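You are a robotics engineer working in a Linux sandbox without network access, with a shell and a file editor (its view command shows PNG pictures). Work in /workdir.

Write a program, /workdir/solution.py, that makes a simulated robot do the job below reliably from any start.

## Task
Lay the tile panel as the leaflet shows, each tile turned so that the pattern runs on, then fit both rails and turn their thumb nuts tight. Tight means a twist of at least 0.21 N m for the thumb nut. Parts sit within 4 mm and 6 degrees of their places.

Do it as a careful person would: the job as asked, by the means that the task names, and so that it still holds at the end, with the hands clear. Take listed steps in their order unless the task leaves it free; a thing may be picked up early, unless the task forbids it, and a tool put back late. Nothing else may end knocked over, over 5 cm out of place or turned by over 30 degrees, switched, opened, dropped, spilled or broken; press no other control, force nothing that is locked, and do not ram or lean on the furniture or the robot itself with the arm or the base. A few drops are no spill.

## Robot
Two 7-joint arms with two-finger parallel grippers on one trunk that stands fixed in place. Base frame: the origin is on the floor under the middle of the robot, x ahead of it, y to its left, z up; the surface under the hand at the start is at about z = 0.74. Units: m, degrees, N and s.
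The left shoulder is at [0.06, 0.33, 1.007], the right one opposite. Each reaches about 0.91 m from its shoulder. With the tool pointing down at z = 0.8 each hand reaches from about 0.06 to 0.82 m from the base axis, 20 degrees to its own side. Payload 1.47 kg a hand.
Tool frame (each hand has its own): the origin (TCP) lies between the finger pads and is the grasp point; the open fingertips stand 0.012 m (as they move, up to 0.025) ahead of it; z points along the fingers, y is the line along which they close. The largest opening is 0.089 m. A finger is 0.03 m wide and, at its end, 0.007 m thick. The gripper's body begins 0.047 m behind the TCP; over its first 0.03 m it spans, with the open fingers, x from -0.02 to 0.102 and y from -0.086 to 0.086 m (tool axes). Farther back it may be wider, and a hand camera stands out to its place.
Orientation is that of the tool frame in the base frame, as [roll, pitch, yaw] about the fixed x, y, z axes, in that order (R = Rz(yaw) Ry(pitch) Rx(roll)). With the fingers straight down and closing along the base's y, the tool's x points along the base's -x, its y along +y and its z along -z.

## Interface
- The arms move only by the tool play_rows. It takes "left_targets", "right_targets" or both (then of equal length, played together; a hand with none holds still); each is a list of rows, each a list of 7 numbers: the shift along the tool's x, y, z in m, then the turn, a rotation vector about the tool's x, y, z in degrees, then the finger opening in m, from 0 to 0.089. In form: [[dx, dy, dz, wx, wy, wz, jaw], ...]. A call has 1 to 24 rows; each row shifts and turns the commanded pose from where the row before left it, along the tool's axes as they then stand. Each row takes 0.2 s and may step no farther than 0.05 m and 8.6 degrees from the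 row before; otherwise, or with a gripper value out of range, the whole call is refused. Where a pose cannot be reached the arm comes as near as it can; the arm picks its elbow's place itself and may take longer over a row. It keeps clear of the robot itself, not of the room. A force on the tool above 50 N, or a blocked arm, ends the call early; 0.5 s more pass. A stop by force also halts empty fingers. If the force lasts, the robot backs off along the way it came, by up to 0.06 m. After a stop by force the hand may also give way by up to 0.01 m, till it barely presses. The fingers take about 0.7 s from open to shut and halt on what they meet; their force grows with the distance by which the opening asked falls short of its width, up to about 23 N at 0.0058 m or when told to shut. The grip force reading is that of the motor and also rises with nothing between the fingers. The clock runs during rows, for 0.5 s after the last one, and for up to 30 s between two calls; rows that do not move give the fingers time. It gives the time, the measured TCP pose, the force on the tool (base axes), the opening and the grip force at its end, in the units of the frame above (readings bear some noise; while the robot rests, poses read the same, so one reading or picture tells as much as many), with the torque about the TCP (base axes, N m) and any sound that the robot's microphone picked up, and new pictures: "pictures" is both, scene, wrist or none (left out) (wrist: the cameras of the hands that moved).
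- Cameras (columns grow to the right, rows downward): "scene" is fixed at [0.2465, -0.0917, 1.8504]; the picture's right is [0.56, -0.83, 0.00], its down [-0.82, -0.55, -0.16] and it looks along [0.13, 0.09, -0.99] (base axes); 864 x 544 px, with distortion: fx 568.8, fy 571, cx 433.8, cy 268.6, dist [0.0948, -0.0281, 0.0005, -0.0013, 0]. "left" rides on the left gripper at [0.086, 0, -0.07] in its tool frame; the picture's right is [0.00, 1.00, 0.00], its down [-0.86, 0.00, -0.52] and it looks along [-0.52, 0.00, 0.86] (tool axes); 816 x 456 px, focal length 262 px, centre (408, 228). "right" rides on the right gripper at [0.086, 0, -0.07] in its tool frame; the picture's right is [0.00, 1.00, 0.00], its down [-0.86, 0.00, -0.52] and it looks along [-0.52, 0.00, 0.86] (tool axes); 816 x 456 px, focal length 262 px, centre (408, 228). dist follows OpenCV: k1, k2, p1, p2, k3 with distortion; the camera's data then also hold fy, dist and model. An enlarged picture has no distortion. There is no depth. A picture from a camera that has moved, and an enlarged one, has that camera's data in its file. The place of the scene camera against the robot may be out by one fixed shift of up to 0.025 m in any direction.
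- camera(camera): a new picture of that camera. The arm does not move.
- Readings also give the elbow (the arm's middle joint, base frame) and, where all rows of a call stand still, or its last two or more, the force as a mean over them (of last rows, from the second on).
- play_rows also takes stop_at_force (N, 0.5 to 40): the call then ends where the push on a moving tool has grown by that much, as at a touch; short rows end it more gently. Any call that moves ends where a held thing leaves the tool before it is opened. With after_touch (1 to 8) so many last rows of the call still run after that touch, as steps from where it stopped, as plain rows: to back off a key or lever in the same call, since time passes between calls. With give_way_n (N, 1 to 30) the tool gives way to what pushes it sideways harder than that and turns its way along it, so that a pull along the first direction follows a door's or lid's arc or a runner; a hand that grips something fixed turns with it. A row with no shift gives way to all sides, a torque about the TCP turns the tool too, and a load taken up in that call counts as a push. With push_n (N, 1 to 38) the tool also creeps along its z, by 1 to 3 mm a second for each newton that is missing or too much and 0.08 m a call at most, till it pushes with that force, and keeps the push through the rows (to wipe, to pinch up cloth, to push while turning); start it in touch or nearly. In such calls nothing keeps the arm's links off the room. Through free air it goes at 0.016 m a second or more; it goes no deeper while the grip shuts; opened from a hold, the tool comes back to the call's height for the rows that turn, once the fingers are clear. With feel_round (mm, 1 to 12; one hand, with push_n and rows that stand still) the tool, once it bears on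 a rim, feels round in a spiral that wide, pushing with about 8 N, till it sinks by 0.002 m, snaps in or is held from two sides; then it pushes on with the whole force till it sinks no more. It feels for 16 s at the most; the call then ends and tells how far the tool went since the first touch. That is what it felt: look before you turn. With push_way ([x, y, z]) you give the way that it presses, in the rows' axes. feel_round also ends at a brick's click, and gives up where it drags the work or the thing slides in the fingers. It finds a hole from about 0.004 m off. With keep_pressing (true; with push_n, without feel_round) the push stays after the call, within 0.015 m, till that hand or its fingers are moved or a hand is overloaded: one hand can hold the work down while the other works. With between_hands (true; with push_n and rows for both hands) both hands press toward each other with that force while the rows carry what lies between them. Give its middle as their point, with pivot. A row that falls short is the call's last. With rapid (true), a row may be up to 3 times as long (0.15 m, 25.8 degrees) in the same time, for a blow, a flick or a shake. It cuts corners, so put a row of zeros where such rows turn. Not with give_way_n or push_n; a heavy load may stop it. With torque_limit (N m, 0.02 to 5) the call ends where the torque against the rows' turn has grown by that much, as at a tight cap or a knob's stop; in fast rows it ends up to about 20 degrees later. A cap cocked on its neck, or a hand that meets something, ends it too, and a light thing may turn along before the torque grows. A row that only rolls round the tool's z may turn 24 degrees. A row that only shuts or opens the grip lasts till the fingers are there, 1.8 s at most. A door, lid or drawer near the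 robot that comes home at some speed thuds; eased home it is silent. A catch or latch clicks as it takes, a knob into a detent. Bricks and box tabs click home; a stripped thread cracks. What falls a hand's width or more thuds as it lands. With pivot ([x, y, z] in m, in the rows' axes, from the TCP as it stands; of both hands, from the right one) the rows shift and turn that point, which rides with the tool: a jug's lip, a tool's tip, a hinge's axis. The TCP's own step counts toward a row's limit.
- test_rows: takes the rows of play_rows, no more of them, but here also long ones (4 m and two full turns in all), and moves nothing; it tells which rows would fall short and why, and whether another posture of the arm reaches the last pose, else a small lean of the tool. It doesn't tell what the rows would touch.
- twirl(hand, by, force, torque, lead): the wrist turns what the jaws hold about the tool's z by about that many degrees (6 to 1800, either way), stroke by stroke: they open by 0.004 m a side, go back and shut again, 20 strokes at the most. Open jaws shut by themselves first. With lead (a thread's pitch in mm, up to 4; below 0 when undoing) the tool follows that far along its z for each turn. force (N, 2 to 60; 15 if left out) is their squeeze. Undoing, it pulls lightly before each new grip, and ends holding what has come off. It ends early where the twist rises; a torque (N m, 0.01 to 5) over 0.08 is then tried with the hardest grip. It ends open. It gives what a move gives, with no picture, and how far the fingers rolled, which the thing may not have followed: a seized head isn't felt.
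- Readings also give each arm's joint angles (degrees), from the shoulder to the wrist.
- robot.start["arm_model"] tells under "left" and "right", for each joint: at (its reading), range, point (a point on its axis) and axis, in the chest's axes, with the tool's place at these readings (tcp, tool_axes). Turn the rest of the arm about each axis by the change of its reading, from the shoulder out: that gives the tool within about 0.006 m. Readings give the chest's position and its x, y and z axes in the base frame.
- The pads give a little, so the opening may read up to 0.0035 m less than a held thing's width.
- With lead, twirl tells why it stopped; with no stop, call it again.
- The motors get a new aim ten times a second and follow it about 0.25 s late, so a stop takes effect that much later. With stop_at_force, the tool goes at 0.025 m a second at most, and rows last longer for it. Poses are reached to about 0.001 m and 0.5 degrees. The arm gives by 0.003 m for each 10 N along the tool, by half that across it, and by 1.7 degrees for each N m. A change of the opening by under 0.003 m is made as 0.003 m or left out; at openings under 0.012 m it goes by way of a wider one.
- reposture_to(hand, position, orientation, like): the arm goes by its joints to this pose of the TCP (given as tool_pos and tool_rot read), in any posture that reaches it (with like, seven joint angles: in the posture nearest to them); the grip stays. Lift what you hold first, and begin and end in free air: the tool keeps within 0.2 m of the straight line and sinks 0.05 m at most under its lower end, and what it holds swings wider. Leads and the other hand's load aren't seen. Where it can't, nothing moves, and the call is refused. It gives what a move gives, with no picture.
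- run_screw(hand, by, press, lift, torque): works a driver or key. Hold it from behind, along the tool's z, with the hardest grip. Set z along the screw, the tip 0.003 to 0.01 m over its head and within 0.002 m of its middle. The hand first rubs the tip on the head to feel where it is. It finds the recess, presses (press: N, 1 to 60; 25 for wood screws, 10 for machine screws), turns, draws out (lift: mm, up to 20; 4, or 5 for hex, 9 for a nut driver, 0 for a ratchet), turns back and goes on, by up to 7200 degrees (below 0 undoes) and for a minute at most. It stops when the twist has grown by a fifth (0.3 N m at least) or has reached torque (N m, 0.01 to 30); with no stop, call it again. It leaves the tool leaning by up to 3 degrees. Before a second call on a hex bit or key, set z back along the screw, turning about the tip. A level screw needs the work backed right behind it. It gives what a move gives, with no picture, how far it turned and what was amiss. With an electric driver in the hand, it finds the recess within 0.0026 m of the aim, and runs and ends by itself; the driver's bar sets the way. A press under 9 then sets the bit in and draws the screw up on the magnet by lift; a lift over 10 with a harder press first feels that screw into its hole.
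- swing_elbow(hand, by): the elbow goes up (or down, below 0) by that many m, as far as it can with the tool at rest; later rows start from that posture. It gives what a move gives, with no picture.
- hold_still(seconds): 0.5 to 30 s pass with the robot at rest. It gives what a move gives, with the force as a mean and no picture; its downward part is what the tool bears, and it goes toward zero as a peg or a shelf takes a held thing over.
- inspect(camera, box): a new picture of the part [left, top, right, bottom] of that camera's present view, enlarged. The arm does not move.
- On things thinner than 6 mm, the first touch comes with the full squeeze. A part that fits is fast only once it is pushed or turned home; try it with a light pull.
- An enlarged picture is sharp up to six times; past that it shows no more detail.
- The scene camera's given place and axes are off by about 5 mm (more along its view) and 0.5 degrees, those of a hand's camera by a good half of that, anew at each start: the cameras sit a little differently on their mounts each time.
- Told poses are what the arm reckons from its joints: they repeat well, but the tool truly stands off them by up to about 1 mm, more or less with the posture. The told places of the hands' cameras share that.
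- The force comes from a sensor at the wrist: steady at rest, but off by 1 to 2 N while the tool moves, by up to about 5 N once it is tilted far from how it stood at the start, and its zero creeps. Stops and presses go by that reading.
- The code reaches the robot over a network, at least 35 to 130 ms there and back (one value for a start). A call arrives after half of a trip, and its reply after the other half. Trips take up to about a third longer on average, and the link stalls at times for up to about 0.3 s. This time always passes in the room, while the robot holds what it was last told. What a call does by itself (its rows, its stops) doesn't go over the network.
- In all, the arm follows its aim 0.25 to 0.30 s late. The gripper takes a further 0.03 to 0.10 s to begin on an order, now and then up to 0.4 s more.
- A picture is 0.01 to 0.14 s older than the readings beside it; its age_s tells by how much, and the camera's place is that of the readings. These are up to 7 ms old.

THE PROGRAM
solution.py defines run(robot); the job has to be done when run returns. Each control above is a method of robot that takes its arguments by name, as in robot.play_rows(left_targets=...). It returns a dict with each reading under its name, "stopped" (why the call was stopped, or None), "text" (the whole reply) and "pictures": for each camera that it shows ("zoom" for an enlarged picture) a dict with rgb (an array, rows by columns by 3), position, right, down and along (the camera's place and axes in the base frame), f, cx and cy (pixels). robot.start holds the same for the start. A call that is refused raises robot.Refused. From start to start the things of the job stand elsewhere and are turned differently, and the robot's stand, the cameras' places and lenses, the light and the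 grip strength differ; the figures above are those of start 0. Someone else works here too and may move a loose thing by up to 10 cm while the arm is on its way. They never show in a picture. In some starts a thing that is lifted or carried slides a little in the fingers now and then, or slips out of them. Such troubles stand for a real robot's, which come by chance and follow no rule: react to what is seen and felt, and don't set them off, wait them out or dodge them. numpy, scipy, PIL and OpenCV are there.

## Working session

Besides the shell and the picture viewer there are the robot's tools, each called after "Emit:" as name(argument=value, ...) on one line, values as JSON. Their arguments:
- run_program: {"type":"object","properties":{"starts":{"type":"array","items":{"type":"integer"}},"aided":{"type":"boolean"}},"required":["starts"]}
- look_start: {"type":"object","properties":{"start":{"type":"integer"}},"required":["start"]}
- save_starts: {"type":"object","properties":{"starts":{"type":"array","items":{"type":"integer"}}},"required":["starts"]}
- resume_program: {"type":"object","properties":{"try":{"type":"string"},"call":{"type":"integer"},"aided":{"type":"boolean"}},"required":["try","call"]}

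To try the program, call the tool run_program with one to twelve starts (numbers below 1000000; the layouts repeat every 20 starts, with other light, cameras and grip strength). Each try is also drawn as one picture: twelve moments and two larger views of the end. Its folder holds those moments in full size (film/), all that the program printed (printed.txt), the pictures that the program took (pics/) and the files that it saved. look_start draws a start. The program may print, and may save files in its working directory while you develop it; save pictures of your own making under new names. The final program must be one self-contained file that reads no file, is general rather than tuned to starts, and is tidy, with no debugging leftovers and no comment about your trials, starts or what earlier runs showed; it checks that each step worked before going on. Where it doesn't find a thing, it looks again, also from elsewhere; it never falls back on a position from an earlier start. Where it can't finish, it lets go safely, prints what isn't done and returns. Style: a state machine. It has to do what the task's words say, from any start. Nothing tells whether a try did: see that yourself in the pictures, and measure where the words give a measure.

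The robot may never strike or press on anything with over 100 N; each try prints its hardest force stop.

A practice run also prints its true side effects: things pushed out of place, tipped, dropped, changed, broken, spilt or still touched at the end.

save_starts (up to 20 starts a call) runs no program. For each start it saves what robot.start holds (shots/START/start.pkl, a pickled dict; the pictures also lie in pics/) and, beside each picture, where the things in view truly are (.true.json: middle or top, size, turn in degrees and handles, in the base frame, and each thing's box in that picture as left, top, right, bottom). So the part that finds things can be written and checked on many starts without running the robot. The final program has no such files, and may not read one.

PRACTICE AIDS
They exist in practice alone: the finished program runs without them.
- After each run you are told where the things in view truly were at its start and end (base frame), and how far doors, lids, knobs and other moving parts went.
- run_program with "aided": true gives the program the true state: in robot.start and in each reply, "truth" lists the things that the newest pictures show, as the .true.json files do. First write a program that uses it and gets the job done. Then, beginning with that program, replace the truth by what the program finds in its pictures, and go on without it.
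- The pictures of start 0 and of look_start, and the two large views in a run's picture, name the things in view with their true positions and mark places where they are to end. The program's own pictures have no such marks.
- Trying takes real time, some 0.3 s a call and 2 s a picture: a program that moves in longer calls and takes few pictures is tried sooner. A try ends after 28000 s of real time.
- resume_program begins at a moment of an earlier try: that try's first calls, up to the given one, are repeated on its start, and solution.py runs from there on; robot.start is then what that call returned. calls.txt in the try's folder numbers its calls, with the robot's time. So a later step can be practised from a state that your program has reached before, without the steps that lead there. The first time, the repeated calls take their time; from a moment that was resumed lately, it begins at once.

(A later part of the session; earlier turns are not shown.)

```bash
cd /workdir && cat src/p7_room.py src/p8_plan.py
```

```text
# ---------------------------------------------------------------- places and free room

@dataclass(eq=False)
class Part:
    """A loose part: a tile of some colour, a rail or a nut."""
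    kind: str
    pose: np.ndarray
    examined: bool = False            # a nut's pose is known only after a close look

    @property
    def fallen(self):
        return self.kind == "nut" and tilt_of(self.pose) > 20

    @property
    def leaning(self):
        return self.kind != "nut" and tilt_of(self.pose) > 4

    def perched(self, frame):
        """Whether this is a tile that stands higher than the board alone would hold it."""
        top = corners_of(self.kind, self.pose)[:, 2].max()
        return self.kind in COLOURS and top > frame[2, 3] - PLATE_H + TILE_H + 8 * MM


@dataclass(eq=False)
class Place:
    """Where a part belongs, in the panel's frame, and where one was last seen there."""
    name: str
    kind: str
    pose: np.ndarray
    gaps: tuple = ()                  # the axes along which a tile can be laid short and pushed
    seen: np.ndarray = None
    done: bool = False
    tries: int = 0
    pushes: int = 0

    def holds_part(self, distance, turn):
        return (self.seen is not None and apart(self.pose, self.seen) < distance
                and abs(wrap(yaw_of(self.seen) - yaw_of(self.pose))) < turn)


SIZES = {**{c: (TILE, TILE, TILE_H) for c in COLOURS}, "rail": (RAIL_L, RAIL_W, RAIL_H),
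         "nut": (NUT_FLATS, NUT_FLATS, NUT_H)}


def panel_places():
    """The leaflet's steps in their order: the rows from far to near, the rails, the nuts."""
    places, at = [], FIELD - TILE / 2 - 0.3 * MM - (TILE + 0.35 * MM) * np.arange(4)
    for row, col in itertools.product(range(4), repeat=2):
        rim = np.array([row in (0, 3), col in (0, 3)])
        colour = COLOURS[2 - rim.sum()]
        x, y = np.sign([at[row], at[col]]) * (rim if colour == "blue" else 1)
        yaw = np.degrees(np.arctan2(y, x)) - (0 if colour == "blue" else 45)
        gaps = [axis for axis, (own, other) in enumerate([(row, col), (col, row)])
                if own < 3 or other == 3]
        places.append(Place(f"the {colour} tile in row {row + 1}, column {col + 1}", colour,
                            pose([at[row], at[col], TILE_H], rz(yaw)), tuple(gaps)))
    for kind, z in (("rail", RAIL_H), ("nut", RAIL_H + NUT_H)):
        places.append(Place(f"the right {kind}", kind, pose([0, -POST_LINE, z])))
        places.append(Place(f"the near {kind}", kind, pose([-POST_LINE, 0, z], rz(90))))
    return places


def block(T, low, high):
    """An obstacle: the box from low to high in the frame T."""
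    low, high = np.array(low, float), np.array(high, float)
    return inv(T @ pose((low + high) / 2)), np.abs(high - low) / 2


def corners_of(kind, T):
    x, y, z = SIZES[kind]
    return apply(T, grid([-x / 2, x / 2], [-y / 2, y / 2], [-z, 0]))


def part_block(kind, T):
    x, y, z = SIZES[kind]
    return block(T, (-x / 2, -y / 2, -z), (x / 2, y / 2, 0))


def fixed_blocks(frame, leaflet):
    """The table, the board, the frame with its cleats and posts, and the leaflet."""
    x, y = BOARD_HALF
    r, cleat = 3 * MM, PLATE + 11 * MM
    boxes = [((-2, -2, -1), (2, 2, -PLATE_H - BOARD_H)), ((-x, -y, -0.1), (x, y, -PLATE_H)),
             ((-PLATE, -PLATE, -0.1), (PLATE, PLATE, 0)),
             ((-PLATE, -PLATE, -0.1), (-FIELD, -FIELD, BAR_H))]
    pairs = [((FIELD, -PLATE, -0.1), (PLATE, PLATE, BAR_H)),
             ((-POST_LINE - r, -r, -0.1), (-POST_LINE + r, r, STUD_H)),
             ((-POST_LINE - r, PIN_AT - r, -0.1), (-POST_LINE + r, PIN_AT + r, PIN_H))]
    pairs += [((-cleat, k * 0.083, -0.1), (cleat, k * 0.121, -2 * MM)) for k in (-1, 1)]
    boxes += pairs + [[(b, a, z) for a, b, z in box] for box in pairs]
    blocks = [block(frame, *box) for box in boxes]
    if leaflet is not None:
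        w, h = LEAFLET_HALF
        blocks.append(block(leaflet @ pose(R=ry(-45)), (0, -w - 0.01, -0.16),
                            (h * np.sqrt(2) + 0.01, w + 0.01, 0.008)))
    return blocks


def hand_points(jaw):
    """Points on the fingers and on the gripper's body, in the tool's frame."""
    across, tip = np.linspace(-0.015, 0.015, 9), tip_reach(jaw)
    half = np.vstack([
        grid(across, jaw / 2 + np.array([0, 3.5, 7]) * MM, tip - np.array([0, 4]) * MM),
        grid(across, jaw / 2 + np.array([0, 0.5, 1]) * FINGER, tip - np.array([8, 13, 18]) * MM),
        grid(across[::2], jaw / 2 + np.array([0, 17]) * MM, tip - np.array([25, 32, 40]) * MM),
        grid([-0.02, 0, 0.02], [jaw / 2 + 0.025], [tip - 0.045]),
        grid([-0.02, 0.02], np.linspace(0, jaw / 2 + 0.042, 5), [-0.047, -0.077]),
        grid([0.06, 0.08, 0.102], [0, 0.025, 0.05], [-0.047, -0.077]),
        grid([-0.045, 0.045], [0, 0.025, 0.05], [-0.077, -0.12, -0.16, -0.2, -0.25])])
    return np.vstack([half, half * [1, -1, 1]])


def part_points(kind):
    x, y, z = SIZES[kind]
    if kind == "nut":
        return np.vstack(NUT_RIMS)
    return grid(np.linspace(-x / 2, x / 2, int(x / 0.008)), np.linspace(-y / 2, y / 2, 5), [-z, 0])


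def clearance(points, blocks):
    """The least distance from the points to the blocks; negative inside one."""
    frames, halves = (np.array(column) for column in zip(*blocks))
    out = np.abs(points @ frames[:, :3, :3].transpose(0, 2, 1) + frames[:, None, :3, 3])
    out -= halves[:, None]
    return np.min(np.linalg.norm(np.maximum(out, 0), axis=-1) + np.minimum(out.max(-1), 0))


def top_grip(kind, turn, depth, pitch=0):
    """The tool's pose in a part's frame, with the fingertips depth below its top face."""
    return backed(pose(-depth * UP, hand_axes(turn, pitch)), tip_reach(SIZES[kind][1]))


# ---------------------------------------------------------------- what is known, and what to take

GAP = 19 * MM                         # room for a finger beside a tile that is being laid
GRIPS = {"tile": (range(0, 360, 90), (12, 10, 7, 5.5)),       # turns, and depths in mm
         "rail": ((0, 180), (4.5,)),
         "nut": (range(0, 360, 30), (9, 7, 5.5))}


@dataclass(eq=False)
class Plan:
    """How a part is taken and where it goes: to its place, or else to a spot aside."""
    arm: Arm
    part: Part
    grip: np.ndarray                  # the tool's pose in the part's frame
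    opening: float
    goal: np.ndarray                  # the part's pose at the end of the carry
    cost: float
    place: Place = None
    gap: int = None
    way: list = None                  # the tool's poses during the carry

    @property
    def dragged(self):
        return self.opening == 0

    @property
    def take(self):
        return self.part.pose @ self.grip

    @property
    def put(self):
        return self.goal @ self.grip

    @property
    def hover(self):
        return raised(backed(self.take, 0.045), TABLE_Z + 0.085)


class Bench:
    """The parts and places as they were last seen."""

    def __init__(self):
        self.places, self.loose, self.leaflet = panel_places(), [], None
        self.mishaps = []             # tool poses at which a grip went wrong
        self.dismissed = []           # poses at which a close look showed no nut

    def placed(self, arm, kinds=SIZES):
        """The kind and pose of the parts that have been brought to their places."""
        return [(p.kind, arm.frame @ p.seen) for p in self.places
                if p.seen is not None and p.kind in kinds]

    def blocks(self, arm, without=None):
        things = [(p.kind, p.pose) for p in self.loose if p is not without] + self.placed(arm)
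        return fixed_blocks(arm.frame, self.leaflet) + [part_block(*thing) for thing in things]

    def in_the_way(self, arm):
        """The loose parts that reach into the frame, and tiles that lie on other things."""
        def reaches_in(part):
            x, y, z = apply(inv(arm.frame) @ part.pose, part_points(part.kind)).T
            return np.any((np.minimum(x, y) > -PLATE - 0.016) & (np.maximum(x, y) < FIELD + 5 * MM)
                          & (z > MM))

        return [p for p in self.loose if reaches_in(p) or p.perched(arm.frame)]

    def update(self, arm, pic, kinds, found):
        """Puts the parts found in a picture in the stead of those that it ought to show."""
        def in_view(part):
            return pic.shows(corners_of(part.kind, part.pose)[1::2]).all()

        def same(part, kind, T, distance, turn=180):
            p = pic.on_plane(pic.project(part.pose[:3, 3]), T[2, 3])
            return (part.kind == kind and np.linalg.norm(p - T[:3, 3]) < distance and abs(
                wrap(yaw_of(part.pose) - yaw_of(T), 360 if kind in COLOURS else 180)) <= turn)

        def gone(part):
            covered = any(p.perched(arm.frame) and apart(p.pose, part.pose) < 0.07
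                          and p.pose[2, 3] > part.pose[2, 3] for p in found)
            return (any(same(p, part.kind, part.pose, 0.025) for p in found)
                    or in_view(part) and apart(part.pose, pic.camera) < 0.3 and not covered)

        found = [p for p in found if not any(same(p, *q, 0.01, 15) for q in self.placed(arm))]
        found = [p for p in found
                 if in_view(p) or not any(same(p, q.kind, q.pose, 0.025) for q in self.loose)]
        self.loose = [q for q in self.loose if q.kind not in kinds or not gone(q)] + found

    def guesses(self, pic, kinds):
        return [(p.kind, p.pose) for p in self.loose
                if p.kind in kinds and pic.shows(p.pose[None, :3, 3]).all()]

    def see_tiles(self, arm, pic):
        """Notes the loose tiles; laid ones look like further tiles where the pattern runs on."""
        laid = self.placed(arm, COLOURS)
        blocks = [part_block(*tile) for tile in laid]

        def loose(colour, T):
            middle, sun = apply(T, [[0, 0, -TILE_H / 2], [-TILE / 2, -TILE / 2, 0]])
            sun = pic.on_plane(pic.project(sun), arm.frame[2, 3] + TILE_H)
            if colour == "orange" and self.places[5].done and apart(pose(sun), arm.frame) < 5 * MM:
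                return False
            return not laid or clearance(middle[None], blocks) > 4 * MM

        wanted = {p.kind for p in self.places[:16] if p.seen is None}
        tiles = find_tiles(pic, arm.frame, wanted, self.guesses(pic, wanted),
                           [corners_of(*tile) for tile in laid])
        self.update(arm, pic, COLOURS, [Part(*tile) for tile in tiles if loose(*tile)])

    def see_all(self, arm, pic, everywhere=False):
        """Notes all loose parts; with everywhere, nuts are also sought on top of other things."""
        self.see_tiles(arm, pic)
        bar, whole, corner = [FIELD, PLATE], [-PLATE, PLATE], [-PLATE, -FIELD]
        others = [apply(arm.frame, grid(x, y, [-PLATE_H, BAR_H]))
                  for x, y in ((bar, whole), (whole, bar), (corner, corner))]
        others += [corners_of(*rail) for rail in self.placed(arm, ["rail"])]
        rails = find_rails(pic, arm.frame, [T for _, T in self.guesses(pic, ["rail"])], others)
        self.update(arm, pic, ["rail"], [Part("rail", T) for T in rails])
        others += [corners_of(p.kind, p.pose) for p in self.loose if p.kind != "nut"]
        if not self.places[17].done:
            others += [corners_of(*tile) for tile in self.placed(arm, COLOURS)]
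        others = [] if everywhere else others
        others += [corners_of(*nut) for nut in self.placed(arm, ["nut"])]
        nuts = []
        for p in nut_candidates(pic, arm.frame[2, 3] - PLATE_H + NUT_H / 2, others):
            level = resting(pic, pose(p), arm.frame, NUT_H / 2)
            T = shifted(pose(p) if level is None else level, NUT_H / 2 * UP)
            if all(apart(T, U) > 0.012 for U in self.dismissed):
                nuts.append(Part("nut", T))
        self.update(arm, pic, ["nut"], nuts)

    def room_for(self, arm, part, grip):
        """The opening that leaves the hand most room at a grip, and that room."""
        width, blocks, T = SIZES[part.kind][1], self.blocks(arm, part), part.pose @ grip
        shut = clearance(apply(T, hand_points(width)), blocks)
        rooms = [(min(shut, side - MM, clearance(apply(T, hand_points(width + 2 * side)), blocks)),
                  side) for side in (8 * MM, 5.5 * MM, 3.5 * MM)]
        room, side = max(rooms, key=lambda r: (min(r[0], 3.5 * MM), r[1]))
        return width + 2 * side, room

    def top_grips(self, arm, part, pitches=(0, 12, -12, 24, -24)):
        """Grips from above as (grip, opening, cost), each as deep as there is room for."""
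        turns, depths = GRIPS["tile" if part.kind in COLOURS else part.kind]
        _, width, height = SIZES[part.kind]
        for turn, pitch in itertools.product(turns, pitches):
            options = []
            for depth in depths:
                grip = top_grip(part.kind, turn, depth * MM, pitch)
                if apply(grip, hand_points(width))[:, 2].min() < 2 * MM - height:
                    continue
                opening, room = self.room_for(arm, part, grip)
                cost = (depths[0] - depth + abs(pitch)) / 2 + max(0, 3 - room / MM) ** 2
                if room > -MM:
                    options.append((grip, opening, cost))
                if room > 3 * MM:
                    break
            if options:
                yield min(options, key=lambda option: option[-1])

    def strain(self, arm, T):
        """A cost for a tool pose that is far out, close to the trunk or has failed before."""
        out = np.linalg.norm(T[:2, 3] - arm.points[0][:2])
        nose = apply(T, [0.1, 0, -0.07])[0]
        failed = sum(apart(T, U) < 0.02 and turn_between(T, U) < 40 for U in self.mishaps)
        return 10 * out + 100 * max(0, out - 0.62) + 100 * max(0, 0.22 - nose) + 5 * failed

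    def low_way(self, arm, plan):
        """Tool poses from over a part's bed to over its goal, just clear of everything."""
        points = apply(inv(plan.grip), part_points(plan.part.kind))
        points = np.vstack([points, hand_points(SIZES[plan.part.kind][1])])
        blocks = self.blocks(arm, plan.part)
        least = TABLE_Z + (0.022 if plan.part.kind == "nut" else 0.044)
        way, heights = [plan.take] + path(plan.take, plan.put, arm.spin_to(plan.put), 0.024), []
        for T in way:
            T = shifted(T, (least - apply(T, points)[:, 2].min()) * UP)
            while clearance(apply(T, points), blocks) < 9 * MM and T[2, 3] < TABLE_Z + 0.3:
                T = shifted(T, 3 * MM * UP)
            heights.append(T[2, 3])
        rows = np.arange(len(way))
        fall = 0.012 * np.maximum(np.abs(rows[:, None] - rows) - 1, 0)
        return [pose([*T[:2, 3], z], T[:3, :3]) for T, z in zip(way, (heights - fall).max(1))]

    def plans_to_fit(self, arm, part, place):
        """Ways to take a part and bring it straight to its place."""
        pitches = (0, 12, -12, 24) if part.kind in COLOURS else (0,)
        for grip, opening, cost in self.top_grips(arm, part, pitches):
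            if part.kind in COLOURS:
                gap = int(abs((place.pose @ grip)[1, 1]) > 0.7)
                goals = [shifted(place.pose, -GAP * np.eye(3)[gap])] if gap in place.gaps else []
            else:
                gap, goals = None, [place.pose @ pose(R=rz(k)) for k in (0, 180)]
            for goal in goals:
                plan = Plan(arm, part, grip, opening, arm.frame @ goal, cost, place, gap)
                plan.cost += self.strain(arm, plan.take) + 1.5 * self.strain(arm, plan.put)
                yield plan

    def free_spot(self, arm, part, out=0.2):
        """A flat spot on the arm's side of the board with room for a part and the fingers."""
        near = apply(arm.frame, [-0.03, out * arm.sign, 0])
        half = np.array(SIZES[part.kind][:2]) / 2 if part.kind == "rail" else np.full(2, 0.03)
        spots = grid(np.arange(-0.12, 0.121, 0.02), np.arange(-0.38, 0.381, 0.02), [-PLATE_H])
        spots = apply(arm.frame, spots[np.all(np.abs(spots[:, :2]) + half + 0.01 < BOARD_HALF, 1)])
        patch = grid(*[np.linspace(-h, h, 1 + int(h / 0.008)) for h in half], [0])
        blocks = self.blocks(arm, part)[2:]
        rooms = np.array([clearance(p + patch + 2 * MM * UP, blocks) for p in spots])
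        costs = np.linalg.norm((spots - near)[:, :2], axis=1) - 30 * np.minimum(rooms, 0.03)
        if part.leaning or part.perched(arm.frame):     # it may hide what it rests on
            costs += 0.3 * (np.linalg.norm((spots - part.pose[:3, 3])[:, :2], axis=1) < 0.11)
        return spots[np.argmin(costs)]

    def plans_to_set_aside(self, arm, part):
        """Ways to put a part flat on the board, where it can be taken as it is needed."""
        spot = self.free_spot(arm, part) + SIZES[part.kind][2] * UP
        for grip, opening, cost in self.top_grips(arm, part):
            for yaw in (0, 180) if part.kind == "rail" else (0, 90, 180, 270):
                plan = Plan(arm, part, grip, opening, pose(spot, rz(yaw)), cost)
                plan.cost += self.strain(arm, plan.take) + self.strain(arm, plan.put)
                yield plan

    def side_grips(self, arm, part):
        """Grips on a fallen nut's flats as (way, back, grip, cost).

        The tool leans by back toward the nut's axis; way is 1 if its camera is on that side.
        """
        blocks, hand = self.blocks(arm, part), hand_points(NUT_FLATS + 0.01)
        middle, axis = apply(part.pose, [0, 0, -NUT_DISC / 2]), part.pose[:3, 2]
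        bearings = [np.degrees(np.arctan2(axis[1], axis[0]))]
        leans = [(1, back) for back in range(-10, 26, 5)]
        leans += [(-1, back) for back in range(-10, 56, 5)]
        for bearing, (way, back) in itertools.product(
                range(0, 360, 60) if tilt_of(part.pose) > 170 else bearings, leans):
            R = hand_axes(bearing + 90 * (1 - way), -way * back)
            if not arm.reaches(backed(pose(middle, R), 0.02)):
                continue
            for reach, shift in itertools.product((9, 7, 5, 3, 0.5), (0, 4, -4, 8, -8)):
                take = pose(middle + R @ [shift * MM, 0, reach * MM - tip_reach(NUT_FLATS)], R)
                if clearance(apply(take, hand), blocks) > 0.7 * MM:
                    yield way, back, inv(part.pose) @ take, (9 - reach) ** 2 / 5 + 0.4 * abs(shift)

    def plans_to_stand_up(self, arm, part):
        """Ways to take a fallen nut and put it down upright, or at least nearer to that."""
        spot, blocks = self.free_spot(arm, part, 0.28), self.blocks(arm, part)
        hand = hand_points(NUT_FLATS + 0.01)
        for way, back, grip, cost in self.side_grips(arm, part):
            for over in range(55 if way > 0 else 25, -11, -5):
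                left = tilt_of(part.pose) - back - over
                goal = pose(R=hand_axes(0, way * over)) @ inv(grip)
                points = apply(goal, part_points("nut"))
                goal = shifted(goal, -np.r_[points.mean(0)[:2], points[:, 2].min()])
                if left >= 0 and apply(goal @ grip, hand)[:, 2].min() > MM:
                    break
            cost += np.interp(left, [8, 22, 28, 108, 118, 180], [0, 7, 20, 40, 70, 90])
            for heading in (0, 90 * arm.sign, -90 * arm.sign):
                plan = Plan(arm, part, grip, NUT_FLATS + 0.012, pose(spot, rz(heading)) @ goal,
                            cost + (abs(back) + abs(over)) / 15)
                plan.cost += self.strain(arm, plan.take) + self.strain(arm, plan.put)
                if clearance(apply(plan.put, hand), blocks) > 0:
                    yield plan

    def grip_cost(self, arm, part, T):
        """The cost of the best grip on a part if it lay at T."""
        bench, moved = copy.copy(self), Part(part.kind, T)
        bench.loose = [moved if p is part else p for p in self.loose]
        grips = bench.side_grips(arm, moved) if part.fallen else bench.top_grips(arm, moved, (0,))
        return min((grip[-1] for grip in grips), default=50)

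    def plans_to_drag(self, arm, part):
        """Ways to slide a hemmed-in part, pressed from above, to where the fingers have room."""
        blocks, now = self.blocks(arm, part), self.grip_cost(arm, part, part.pose)
        points = apply(part.pose, part_points(part.kind)) + 1.5 * MM * UP
        least = min(0, clearance(points, blocks)) - 0.5 * MM
        top = np.append(points.mean(0)[:2], points[:, 2].max() + tip_reach(0))
        for length, bearing in grid([0.012, 0.024, 0.04], np.arange(0, 360, 30)) if now > 3 else ():
            shift = length * (arm.frame[:3, :3] @ rz(bearing))[:, 0]
            goal = shifted(part.pose, shift)
            here, there = (apply(inv(arm.frame), T[:3, 3]) for T in (part.pose, goal))
            if there[0] < min(here[0], -0.13) - MM or any(
                    clearance(points + share * shift, blocks) < least for share in (0.3, 0.6, 1)):
                continue
            cost = self.grip_cost(arm, part, goal)
            for heading in range(0, 360, 90) if cost < now - 3 else ():
                take = pose(top, hand_axes(yaw_of(part.pose) + heading))
                if clearance(apply(take, hand_points(0)), blocks) > -MM:
                    yield Plan(arm, part, inv(part.pose) @ take, 0, goal,
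                               30 + cost + 200 * length + self.strain(arm, take))


def best_plan(plans):
    """The cheapest plan that its arm can reach; an elbow folded nearly shut costs extra."""
    best = None
    for plan in sorted(plans, key=lambda plan: plan.cost):
        if best is not None and plan.cost >= best.cost:
            break
        postures = [plan.arm.posture(T) for T in (
            plan.take, raised(plan.hover, TRAVEL_Z), plan.put, raised(plan.put, TRAVEL_Z))]
        if all(q is not None for q in postures):
            plan.cost += max(0, np.degrees(max(q[3] for q in postures)) - 172)
            best = plan if best is None or plan.cost < best.cost else best
    return best
```

```bash
cd /workdir && cat src/p9_job.py
```

```text
# ---------------------------------------------------------------- the state machine

class Job:
    """Each state is a method that does one step, checks it and returns the next state."""

    def __init__(self, robot):
        self.robot, self.bench = robot, Bench()
        self.arms = [Arm(robot, "left"), Arm(robot, "right")]
        self.arm, self.plan, self.held = self.arms[0], None, None
        self.setbacks, self.searches, self.peeks, self.rounds = 0, 0, 0, 0

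    def run(self):
        state = self.calibrate
        while state is not None:
            try:
                state = state()
            except Exception as trouble:
                print(f"Setback in {state.__name__}: {trouble}")
                self.setbacks += 1
                state = self.recover if state != self.finish and self.setbacks < 80 else None
        undone = [place.name for place in self.bench.places if not place.done]
        print("Not done: " + "; ".join(undone) if undone else "The panel is laid and fastened.")

    def use(self, arm):
        for other in self.arms:
            if other is not arm:
                other.park()
        self.arm = arm
        return arm

    def view(self, arm, target, headings, lean=16, distance=0.42, box=WIDE_BOX):
        """A picture of target from the first of the headings that the arm reaches, or None."""
        for share, heading in itertools.product((1, 0.85, 0.7), headings):
            T = view_pose(target, heading, lean, share * distance)
            if arm.reaches(T, raised(T, TRAVEL_Z)):
                self.use(arm).travel(T, JAW_OPEN)
                return arm.picture(box)
        return None

    def look_at(self, arm, target, headings, distance, everywhere=False):
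        pic = self.view(arm, target, headings, distance=distance)
        if pic is not None:
            self.bench.see_all(arm, pic, everywhere)

    def look_again(self, arm, T):
        """Looks at the surroundings of a pose after something has happened there."""
        x, y, _ = np.abs(apply(inv(arm.frame), T[:3, 3]))
        if max(x, y) > PLATE:
            self.look_at(arm, [*T[:2, 3], arm.frame[2, 3]], [90 * arm.sign, 0], 0.36)
        if y < PLATE + 0.1:
            self.inspect(arm)

    # ---- finding things

    def calibrate(self):
        """Each arm finds the frame, feels its height and fits its camera's seat to it."""
        for arm in self.arms:
            if arm.frame is not None:
                continue
            for x, y in ((0.48, 0.04), (0.4, 0.2), (0.56, -0.12), (0.4, -0.12), (0.56, 0.2)):
                pic = self.view(arm, [x, y * arm.sign + 0.02, TABLE_Z], [0])
                frame = None if pic is None else find_frame(pic)
                if frame is not None:
                    break
            else:
                print("The tile frame was not found.")
                return self.finish
            arm.gain, pics = white_balance(pic, frame), [pic]
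            for heading, x, y, distance in ((0, 0, 0.1, 0.3), (90, 0, 0.04, 0.3),
                                            (180, 0, 0.04, 0.3), (-90, 0, 0.04, 0.3),
                                            (-90, 0.03, -0.04, 0.2), (0, -0.06, 0.03, 0.2),
                                            (90, -0.03, 0.04, 0.2)):
                pics.append(self.view(arm, apply(frame, [x, y * arm.sign, 0]), [heading * arm.sign],
                                      12 if distance > 0.25 else 0, distance, [60, 0, 756, 389]))
            pics = [pic for pic in pics if pic is not None]
            above = pose(frame[:3, 3] + (tip_reach(0) + 0.03) * UP, hand_axes(0))
            arm.travel(above, 0)
            if not arm.feel(shifted(above, -0.05 * UP), step=2.5 * MM):
                raise Setback("the fingers did not meet the plate")
            frame[2, 3] = arm.tool[2, 3] - tip_reach(0)
            arm.move(above)
            frame, agree, seat = fit_pose(
                pics, lambda eye: FRAME_EDGES, frame, np.array([10, 7, 5, 3, 2, 1.2, 0.8]) * MM,
                lift=0.01 * MM, lean=0.02, mount=(5 * MM, 1.0))
            if agree < 0.6:
                raise Setback("the views of the frame don't agree")
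            arm.frame, arm.mount = pose(frame[:3, 3], rz(yaw_of(frame))), seat
            if self.bench.leaflet is None:
                pic = self.view(arm, apply(frame, [0.2, 0, 0]), [0], 45, 0.42, None)
                self.bench.leaflet = None if pic is None else find_leaflet(pic, arm.frame)
        return self.survey

    def survey(self):
        for arm in sorted(self.arms, key=lambda arm: arm is not self.arm):
            self.look_at(arm, apply(arm.frame, [0, 0.34 * arm.sign, 0]), [90 * arm.sign, 0], 0.42)
        return self.choose

    def search(self):
        """Looks from further places for a part that is missing or can't be taken."""
        spots = [(x, y * side) for y, x, side in grid((0.13, 0.38, 0.58), (-0.1, 0.13), (1, -1))]
        if self.searches >= 2 * len(spots):
            return self.finish
        x, y = spots[self.searches % len(spots)]
        arm = self.arms[int(y < 0)]
        headings = [0, 90 * arm.sign][::1 if self.searches < len(spots) else -1]
        self.searches += 1
        if self.searches == len(spots):
            self.bench.dismissed = []
        self.look_at(arm, apply(arm.frame, [x, y, 0]), headings, 0.33, self.bench.places[17].done)
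        return self.choose

    def inspect(self, arm):
        """Looks down on the frame and notes what lies in each place."""
        pic = self.view(arm, apply(arm.frame, [0, 0.01 * arm.sign, 0]), [0], 16, 0.3)
        if pic is None:
            raise Setback("the frame can't be seen from above")
        railed = any(p.kind == "rail" and p.tries for p in self.bench.places)
        edges = BAR_EDGES if railed else np.vstack([BAR_EDGES, PLATE_EDGES])
        frame, agree, _ = fit_pose([pic], lambda eye: edges, arm.frame,
                                   np.array([4, 2.5, 1.5, 1]) * MM, lift=0.3 * MM, lean=0.05)
        if agree < 0.5:
            frame = arm.frame
        hidden, tiles = [], [p for p in self.bench.places[:16] if p.tries]
        for place in [] if self.bench.places[17].done else tiles:
            T = place.pose if place.seen is None else place.seen
            T = frame @ pose([*T[:2, 3], TILE_H], rz(yaw_of(T)))
            T = fit_tile(pic, place.kind, T, level=True)
            before, place.seen = place.seen, None if T is None else inv(frame) @ T
            if not place.holds_part(0.024, 10):
                place.seen = None
                if place.done:
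                    hidden.append((place, before))
        self.bench.see_all(arm, pic)
        for place, before in hidden:
            if not any(p.kind == place.kind and apart(p.pose, frame @ before) < 0.04
                       and p.pose[2, 3] < frame[2, 3] + TILE_H + 6 * MM for p in self.bench.loose):
                place.seen = before
        for place in tiles:
            place.done = place.done and place.holds_part(3.3 * MM, 4.5)

    # ---- taking a part

    def next_place(self):
        return next((place for place in self.bench.places if not place.done), None)

    def plan_for(self, parts, place=None):
        """The best way to bring one of the parts to a place, or else to a spot aside."""
        bench, pairs = self.bench, list(itertools.product(self.arms, parts))
        fit = place and best_plan(plan for arm, part in pairs if not part.fallen
                                  for plan in bench.plans_to_fit(arm, part, place))
        if fit is not None and fit.cost < 40:
            return fit
        aside = best_plan(plan for arm, part in pairs for plan in (
            bench.plans_to_stand_up if part.fallen else bench.plans_to_set_aside)(arm, part))
        if aside is not None and aside.cost < 40:
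            return aside
        drag = best_plan(plan for arm, part in pairs for plan in bench.plans_to_drag(arm, part))
        return min(filter(None, (fit, aside, drag)), key=lambda plan: plan.cost, default=None)

    def choose(self):
        """Decides what comes next: clearing the way, then the first place that isn't done."""
        bench, place = self.bench, self.next_place()
        self.rounds += 1
        if place is None or place.tries > 8 or self.rounds > 80:
            return self.finish
        blocking = bench.in_the_way(self.arm)
        wanted = [p for p in bench.loose if p.kind == place.kind and place.seen is None]
        usable = len(blocking) == 1 and blocking[0] in wanted
        self.plan = self.plan_for(blocking, place if usable else None)
        if self.plan is None and blocking and self.peeks < 2:
            return self.peek
        if self.plan is None and place.seen is not None:
            return {"rail": self.press_rail, "nut": self.check_nut}.get(place.kind,
                                                                        self.adjust_tile)
        self.plan = self.plan or self.plan_for(wanted, place)
        if self.plan is None and self.searches >= 8:
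            self.plan = self.plan_for([p for p in bench.loose if p.leaning])
        if self.plan is None:
            return self.search
        unsure = self.plan.part.kind == "nut" and not self.plan.part.examined
        return self.examine_nut if unsure else self.approach

    def peek(self):
        """Takes a closer look at a part that is in the way and seems to offer no grip."""
        part = self.bench.in_the_way(self.arm)[0]
        arm = self.arms[int(part.pose[1, 3] < 0)]
        headings = [90 * arm.sign, 0, -90 * arm.sign][self.peeks:]
        self.peeks += 1
        self.look_at(arm, part.pose[:3, 3], headings, 0.24)
        return self.choose

    def examine_nut(self):
        """Looks at a nut from two sides to tell how it lies."""
        arm, part, pics = self.use(self.plan.arm), self.plan.part, []
        near = apply(part.pose, NUT_MIDDLE)
        for heading in np.array([0, 90, -90, 180, 45, -45]) * arm.sign:
            T = view_pose(near, heading, 0, 0.2, -16)
            if len(pics) < 2 and arm.reaches(T, raised(T, TRAVEL_Z)):
                arm.travel(T, JAW_OPEN)
                pics.append(arm.close_up(near, 0.035))
        T = find_nut(pics, near) if len(pics) == 2 else None
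        if T is None:
            self.bench.loose.remove(part)
            self.bench.dismissed.append(part.pose)
            raise Setback("no nut is where one seemed to be")
        part.pose, part.examined = T, True
        return self.choose

    def approach(self):
        """Hovers over the part and looks again, since it may have been moved."""
        plan = self.plan
        arm, part = self.use(plan.arm), plan.part
        arm.travel(plan.hover, plan.opening if part.kind != "rail" else 0.06)
        before = part.pose
        if part.kind in COLOURS:
            self.bench.see_tiles(arm, arm.close_up(before[:3, 3], 0.085))
            part = next((p for p in self.bench.loose if p is not part and p.kind == part.kind
                         and apart(p.pose, before) < 0.025), None)
            T = None if part is None else part.pose
        elif part.kind == "rail":
            pic = arm.close_up(apply(before, grid([-0.1, 0.1], [0], [0])), 0.02)
            T = fit_rail([pic, wood_view(pic)], before, lean=(2.0, 4.0))
        else:
            view = brass_view(arm.close_up(before[:3, 3], 0.03))
            T, agree = fit_nut([view], before, lift=0.5 * MM, lean=2.0)
            T = T if agree > 0.6 else None
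        if T is None:
            raise Setback("the part is no longer where it was")
        part.pose, plan.part = T, part
        if apart(T, before) < 0.012 and turn_between(T, before) < 12:
            if plan.dragged:
                return self.drag
            plan.opening, room = self.bench.room_for(arm, part, plan.grip)
            plan.way = self.bench.low_way(arm, plan)
            if room > -MM and arm.could_play([plan.take, *plan.way, plan.put]):
                return self.grasp
        self.bench.mishaps.append(plan.take)
        return self.choose

    def drag(self):
        """Slides the part along under the shut fingertips, then looks where it now lies."""
        plan, arm = self.plan, self.arm
        shift = (plan.goal - plan.part.pose)[:3, 3] * [1, 1, 0]
        arm.move(backed(plan.take, 0.012), jaw=0)
        arm.grip(0)
        if not arm.feel(backed(plan.take, -0.02), 3.0):
            raise Setback("the fingers did not meet the part")
        end = shifted(arm.aim, shift + 5 * MM * unit(shift))
        arm.play(path(arm.aim, end, step=4 * MM), push_n=3)
        self.bench.mishaps.append(plan.take)
        plan.part.pose = plan.goal
        self.look_again(arm, plan.goal)
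        return self.choose

    def grasp(self):
        plan, arm = self.plan, self.arm
        arm.move(backed(plan.take, 0.022), jaw=plan.opening)
        if arm.feel(plan.take) and np.linalg.norm((arm.tool - plan.take)[:3, 3]) > 2 * MM:
            raise Setback("a finger came down on something")
        arm.grip(0)
        if not arm.holds(SIZES[plan.part.kind][1]):
            raise Setback(f"the fingers shut at {arm.width / MM:.1f} mm")
        self.bench.loose.remove(plan.part)
        self.held = plan.part
        return self.carry

    def carry(self):
        """Carries the part to above its goal, no higher than it has to go."""
        plan, arm = self.plan, self.arm
        arm.move(plan.way[0], step=0.012)
        arm.play(plan.way[1:] + plan.way[-1:])
        arm.arrived()
        if not arm.holds(SIZES[plan.part.kind][1]):
            raise Setback("the part slipped out of the fingers")
        if plan.place is None:
            return self.set_aside
        return {"rail": self.fit_rail, "nut": self.start_nut}.get(plan.part.kind, self.lay_tile)

    def measure_grip(self):
        """Sees how the part now sits in the fingers."""
        plan, arm = self.plan, self.arm
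        T = arm.tool @ inv(plan.grip)
        if plan.part.kind == "rail":
            pic = arm.close_up(apply(T, grid([-0.1, 0.1], [0], [0])), 0.015)
            T = fit_rail([pic, wood_view(pic)], T, (4, 2.5, 1.5, 1, 0.6), lean=(0.3, 5.0))
        elif plan.part.kind == "nut":
            T, agree = fit_nut([brass_view(arm.close_up(T[:3, 3], 0.025))], T,
                               (3, 2, 1.2, 0.8), lean=5.0, lift=2 * MM)
            T = T if agree > 0.5 else None
        else:
            T = fit_tile(arm.close_up(T[:3, 3], 0.045), plan.part.kind, T)
        if T is None:
            raise Setback("the part doesn't sit in the fingers as it should")
        tipped = tilt_of(inv(T) @ arm.tool @ inv(plan.grip))
        plan.grip = inv(T) @ arm.tool
        if tipped > 10 or not arm.reaches(plan.put):
            raise Setback("the part has tipped in the fingers")

    def let_go(self, side=3 * MM):
        arm = self.arm
        arm.grip(arm.width + 2 * side)
        self.held = None
        arm.move(shifted(backed(arm.aim, 0.015), 0.015 * UP), step=0.015)

    def succeed(self, place):
        place.done, self.searches, self.peeks, self.rounds = True, 0, 0, 0
        self.bench.mishaps, self.bench.dismissed = [], []
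        return self.choose

    def set_aside(self):
        plan, arm = self.plan, self.arm
        arm.move(shifted(plan.put, 0.012 * UP), step=0.02)
        arm.feel(shifted(plan.put, -3 * MM * UP))
        self.bench.loose.append(Part(plan.part.kind, plan.goal))
        self.let_go(6 * MM)
        self.bench.mishaps = []
        self.look_at(arm, plan.goal[:3, 3], [0, 90 * arm.sign], 0.3)
        self.look_again(arm, plan.part.pose)
        return self.choose

    # ---- tiles

    def lay_tile(self):
        """Sets the tile down a finger's room short of its place and pushes it home."""
        plan, arm, place = self.plan, self.arm, self.plan.place
        self.measure_grip()
        toward = arm.frame[:3, 1 - plan.gap]
        last = place is self.bench.places[15]
        put = shifted(plan.put, -0.6 * MM * toward) if last else plan.put
        height = (BAR_H + 1.5 * MM if last else 3 * MM) * UP
        aside = shifted(put, height - 4 * MM * toward)
        arm.move(pose([*aside[:2, 3], arm.aim[2, 3]], aside[:3, :3]),
                 shifted(aside, (TILE_H + 4 * MM) * UP - height), step=0.02)
        if arm.feel(aside):
            raise Setback("the tile came down on something")
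        if arm.feel(shifted(put, height), step=2 * MM):
            arm.move(shifted(arm.aim, -0.5 * MM * toward))
        arm.feel(shifted(arm.aim, -height - MM * UP), step=2.5 * MM)
        if arm.tool[2, 3] - put[2, 3] > 2.5 * MM:
            raise Setback("the tile does not reach the plate")
        place.tries, place.pushes = place.tries + 1, 0
        place.seen = inv(arm.frame) @ plan.goal
        self.let_go()
        self.push_tile(place, plan.gap)
        place.seen = place.pose
        return self.check_tile

    def push_tile(self, place, axis):
        """Pushes a tile along one of the panel's axes with the back of the shut fingers."""
        arm, reach = self.arm, TILE / 2 + FINGER
        along, across = np.eye(3)[axis], np.eye(3)[1 - axis]
        blocks, options = self.bench.blocks(arm), []
        for side, heading in itertools.product((0, -5, 5, -10, 10), (0, 180)):
            end = pose(place.pose[:3, 3] - reach * along + side * MM * across
                       + (tip_reach(0) - 12.5 * MM) * UP, hand_axes(heading + 90 * (1 - axis)))
            corners = apply(place.seen, grid([-TILE / 2, TILE / 2], [-TILE / 2, TILE / 2], [0]))
            start = shifted(end, (corners[:, axis].min() - FINGER - 3.5 * MM - end[axis, 3]) * along)
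            start, end = arm.frame @ start, arm.frame @ end
            if clearance(apply(start, hand_points(0)), blocks) > MM and arm.reaches(start, end):
                options.append((abs(side) + abs(arm.spin_to(start)) / 10, start, end))
        if not options:
            return
        _, start, end = min(options, key=lambda option: option[0])
        above = shifted(start, 0.03 * UP)
        if arm.aim[2, 3] > TRAVEL_Z:
            arm.travel(above, 0)
        else:
            arm.move(above, jaw=0, spin=arm.spin_to(above))
            arm.grip(0)
        arm.move(shifted(start, 0.016 * UP))
        if arm.feel(start):
            raise Setback("the fingers came down on something beside the tile")
        arm.feel(end, step=3 * MM)
        clear = shifted(arm.aim, -3 * MM * arm.frame[:3, axis])
        arm.move(clear, shifted(clear, 0.04 * UP))

    def check_tile(self):
        self.inspect(self.arm)
        return self.choose

    def adjust_tile(self):
        """Accepts a tile that lies well; pushes one that lies short or askew."""
        place = self.next_place()
        corners = apply(place.seen, grid([-TILE / 2, TILE / 2], [-TILE / 2, TILE / 2], [0]))
        short = place.pose[:2, 3] - TILE / 2 - corners[:, :2].min(0)
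        if short.max() < 1.3 * MM or place.pushes >= 3 and place.holds_part(3 * MM, 4):
            return self.succeed(place)
        place.pushes += 1
        if place.pushes > 5:
            self.bench.loose.append(Part(place.kind, self.arm.frame @ place.seen))
            place.seen = None
            return self.choose
        self.push_tile(place, int(np.argmax(short)))
        place.seen = place.pose
        return self.check_tile

    # ---- rails and nuts

    def lower_over_stud(self, tip, down):
        """Lowers the held part from the stud's tip, and feels round if it comes to bear on it."""
        arm, over = self.arm, shifted(tip, 4 * MM * UP)
        arm.move(pose([*over[:2, 3], arm.aim[2, 3]], over[:3, :3]), over)
        if arm.feel(down, 3.0, 2 * MM) and arm.tool[2, 3] > tip[2, 3] - 4 * MM:
            arm.play([arm.aim] * 2, push_n=3, feel_round=3)
        if arm.tool[2, 3] > tip[2, 3] - 4 * MM:
            raise Setback("the part doesn't go over its stud")
        self.plan.place.tries += 1
        self.plan.place.seen, self.plan.place.pushes = inv(arm.frame) @ self.plan.goal, 0

    def press_on(self, T, headings):
        """Presses lightly with the shut fingers on a face that belongs at T; gives its height."""
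        arm = self.arm
        tops = [T @ pose(tip_reach(0) * UP, hand_axes(heading)) for heading in headings]
        top = min((top for top in tops if arm.reaches(top)), key=lambda top: abs(arm.spin_to(top)))
        above = shifted(top, 0.025 * UP)
        if apart(arm.aim, above) > 0.11 or arm.aim[2, 3] > TRAVEL_Z:
            arm.travel(above, 0)
        else:
            arm.move(raised(arm.aim, above[2, 3]))
            arm.move(above, jaw=0, spin=arm.spin_to(above))
            arm.grip(0)
        arm.feel(shifted(top, -4 * MM * UP), 6.0)
        height = arm.tool[2, 3] - top[2, 3]
        arm.move(above)
        return height

    def fit_rail(self):
        """Brings the rail down over its posts as far as the fingers clear the tiles."""
        plan, arm = self.plan, self.arm
        self.measure_grip()
        lowest = apply(plan.put, hand_points(RAIL_W))[:, 2].min() - arm.frame[2, 3]
        self.lower_over_stud(shifted(plan.put, STUD_H * UP),
                             shifted(plan.put, (TILE_H + 0.7 * MM - lowest) * UP))
        self.let_go()
        return self.press_rail

    def press_rail(self):
        """Presses the rail down on both sides of the stud and checks that it lies flat."""
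        arm, place = self.arm, self.next_place()
        heights = [self.press_on(arm.frame @ place.pose @ pose([along, 0, 0]), (0, 180))
                   for along in (0.05, -0.05)]
        self.inspect(arm)
        if max(np.abs(heights)) < 1.5 * MM:
            place.seen = place.pose
            return self.succeed(place)
        place.pushes += 1
        if place.pushes < 2:
            return self.press_rail
        place.seen = None
        raise Setback("the rail does not lie flat on its posts")

    def start_nut(self):
        """Sets the nut on its stud and turns it down."""
        plan, arm = self.plan, self.arm
        self.measure_grip()
        if np.linalg.norm(inv(plan.grip)[:2, 3]) > 2.5 * MM or tilt_of(plan.put @ pose(R=FLIP)) > 5:
            raise Setback("the nut sits askew in the fingers")
        self.lower_over_stud(shifted(plan.put, (STUD_H - RAIL_H) * UP), plan.put)
        self.held = None
        arm.twirl((arm.tool[2, 3] - plan.put[2, 3] + 1.5 * MM) / NUT_LEAD)
        return self.check_nut

    def nut_twist(self):
        """Grips the nut and leans on it a little at a time; gives the twist that it stood."""
        arm, free = self.arm, self.arm.twist
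        arm.grip(0)
        twists = [free - arm.twist]
        while len(twists) < 30 and twists[-1] < NUT_AIM:
            arm.play([arm.aim @ pose(R=rz(0.6 if twists[-1] > 0.05 else 1.2))])
            twists.append(free - arm.twist)
        return max(twists)

    def check_nut(self):
        """Feels the nut's height and tries its twist; turns it on or takes it off if they fail."""
        arm, place = self.arm, self.next_place()
        seated = arm.frame @ place.pose
        height = self.press_on(seated, range(0, 360, 30))
        if height < -3 * MM:
            place.seen = None
            raise Setback("the nut is not on its stud")
        arm.grip(NUT_FLATS + 0.012)
        grip = seated[:3, 3] + (tip_reach(NUT_FLATS) + height - 9 * MM) * UP
        arm.feel(pose(grip, arm.aim[:3, :3]))
        if height < 1.3 * MM and self.nut_twist() >= NUT_TIGHT:
            self.let_go(6 * MM)
            return self.succeed(place)
        place.pushes += 1
        if place.pushes < 3:
            arm.twirl((max(height, 0) + 1.5 * MM) / NUT_LEAD)
            return self.check_nut
        arm.twirl(-(STUD_H - RAIL_H - height) / NUT_LEAD)
        arm.grip(0)
        place.seen, self.held = None, Part("nut", seated)
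        raise Setback("the nut does not run down its thread")

    # ---- setbacks and the end

    def put_down(self, arm, part):
        """Lowers the held part onto a free spot or, if the arm can't get there, where it is."""
        arm.rise(TABLE_Z + 0.1, 0.015)
        spot = self.bench.free_spot(arm, part)
        for heading in (0, 180) if part.kind == "rail" else (90 * arm.sign, 0):
            above = pose([*spot[:2], arm.aim[2, 3]], hand_axes(heading))
            way = path(arm.aim, above, arm.spin_to(above), 0.03) if arm.reaches(above) else []
            if way and above[2, 3] > TABLE_Z + 0.08 and arm.could_play(way):
                arm.play(way + way[-1:])
                break
        arm.feel(shifted(arm.aim, (TABLE_Z + 0.015 - arm.aim[2, 3]) * UP))

    def recover(self):
        """Puts down what the hand may hold, then looks again where the setback was."""
        arm, held, where = self.arm, self.held, self.arm.tool
        arm.aim, self.held = arm.tool, None
        if self.plan is not None:
            self.bench.mishaps += [self.plan.take, self.plan.put]
        self.plan = None
        if held is not None and arm.jaw == 0:
            arm.grip(0)
            if arm.width > 8 * MM:
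                self.put_down(arm, held)
        last = arm.tool
        if arm.jaw == 0 and arm.width > 5 * MM:
            arm.grip(min(JAW_OPEN, arm.width + 0.012))
        arm.play(path(arm.aim, backed(arm.aim, 0.02), step=0.01))
        arm.rise(TRAVEL_Z, 0.02)
        if self.setbacks >= 60:
            return self.finish
        if any(other.frame is None for other in self.arms):
            return self.calibrate
        for T in [last, where] if apart(last, where) > 0.05 else [last]:
            self.look_again(arm, T)
        return self.choose

    def finish(self):
        for arm in sorted(self.arms, key=lambda arm: arm is not self.arm):
            arm.park()
        return None


def run(robot):
    Job(robot).run()
```

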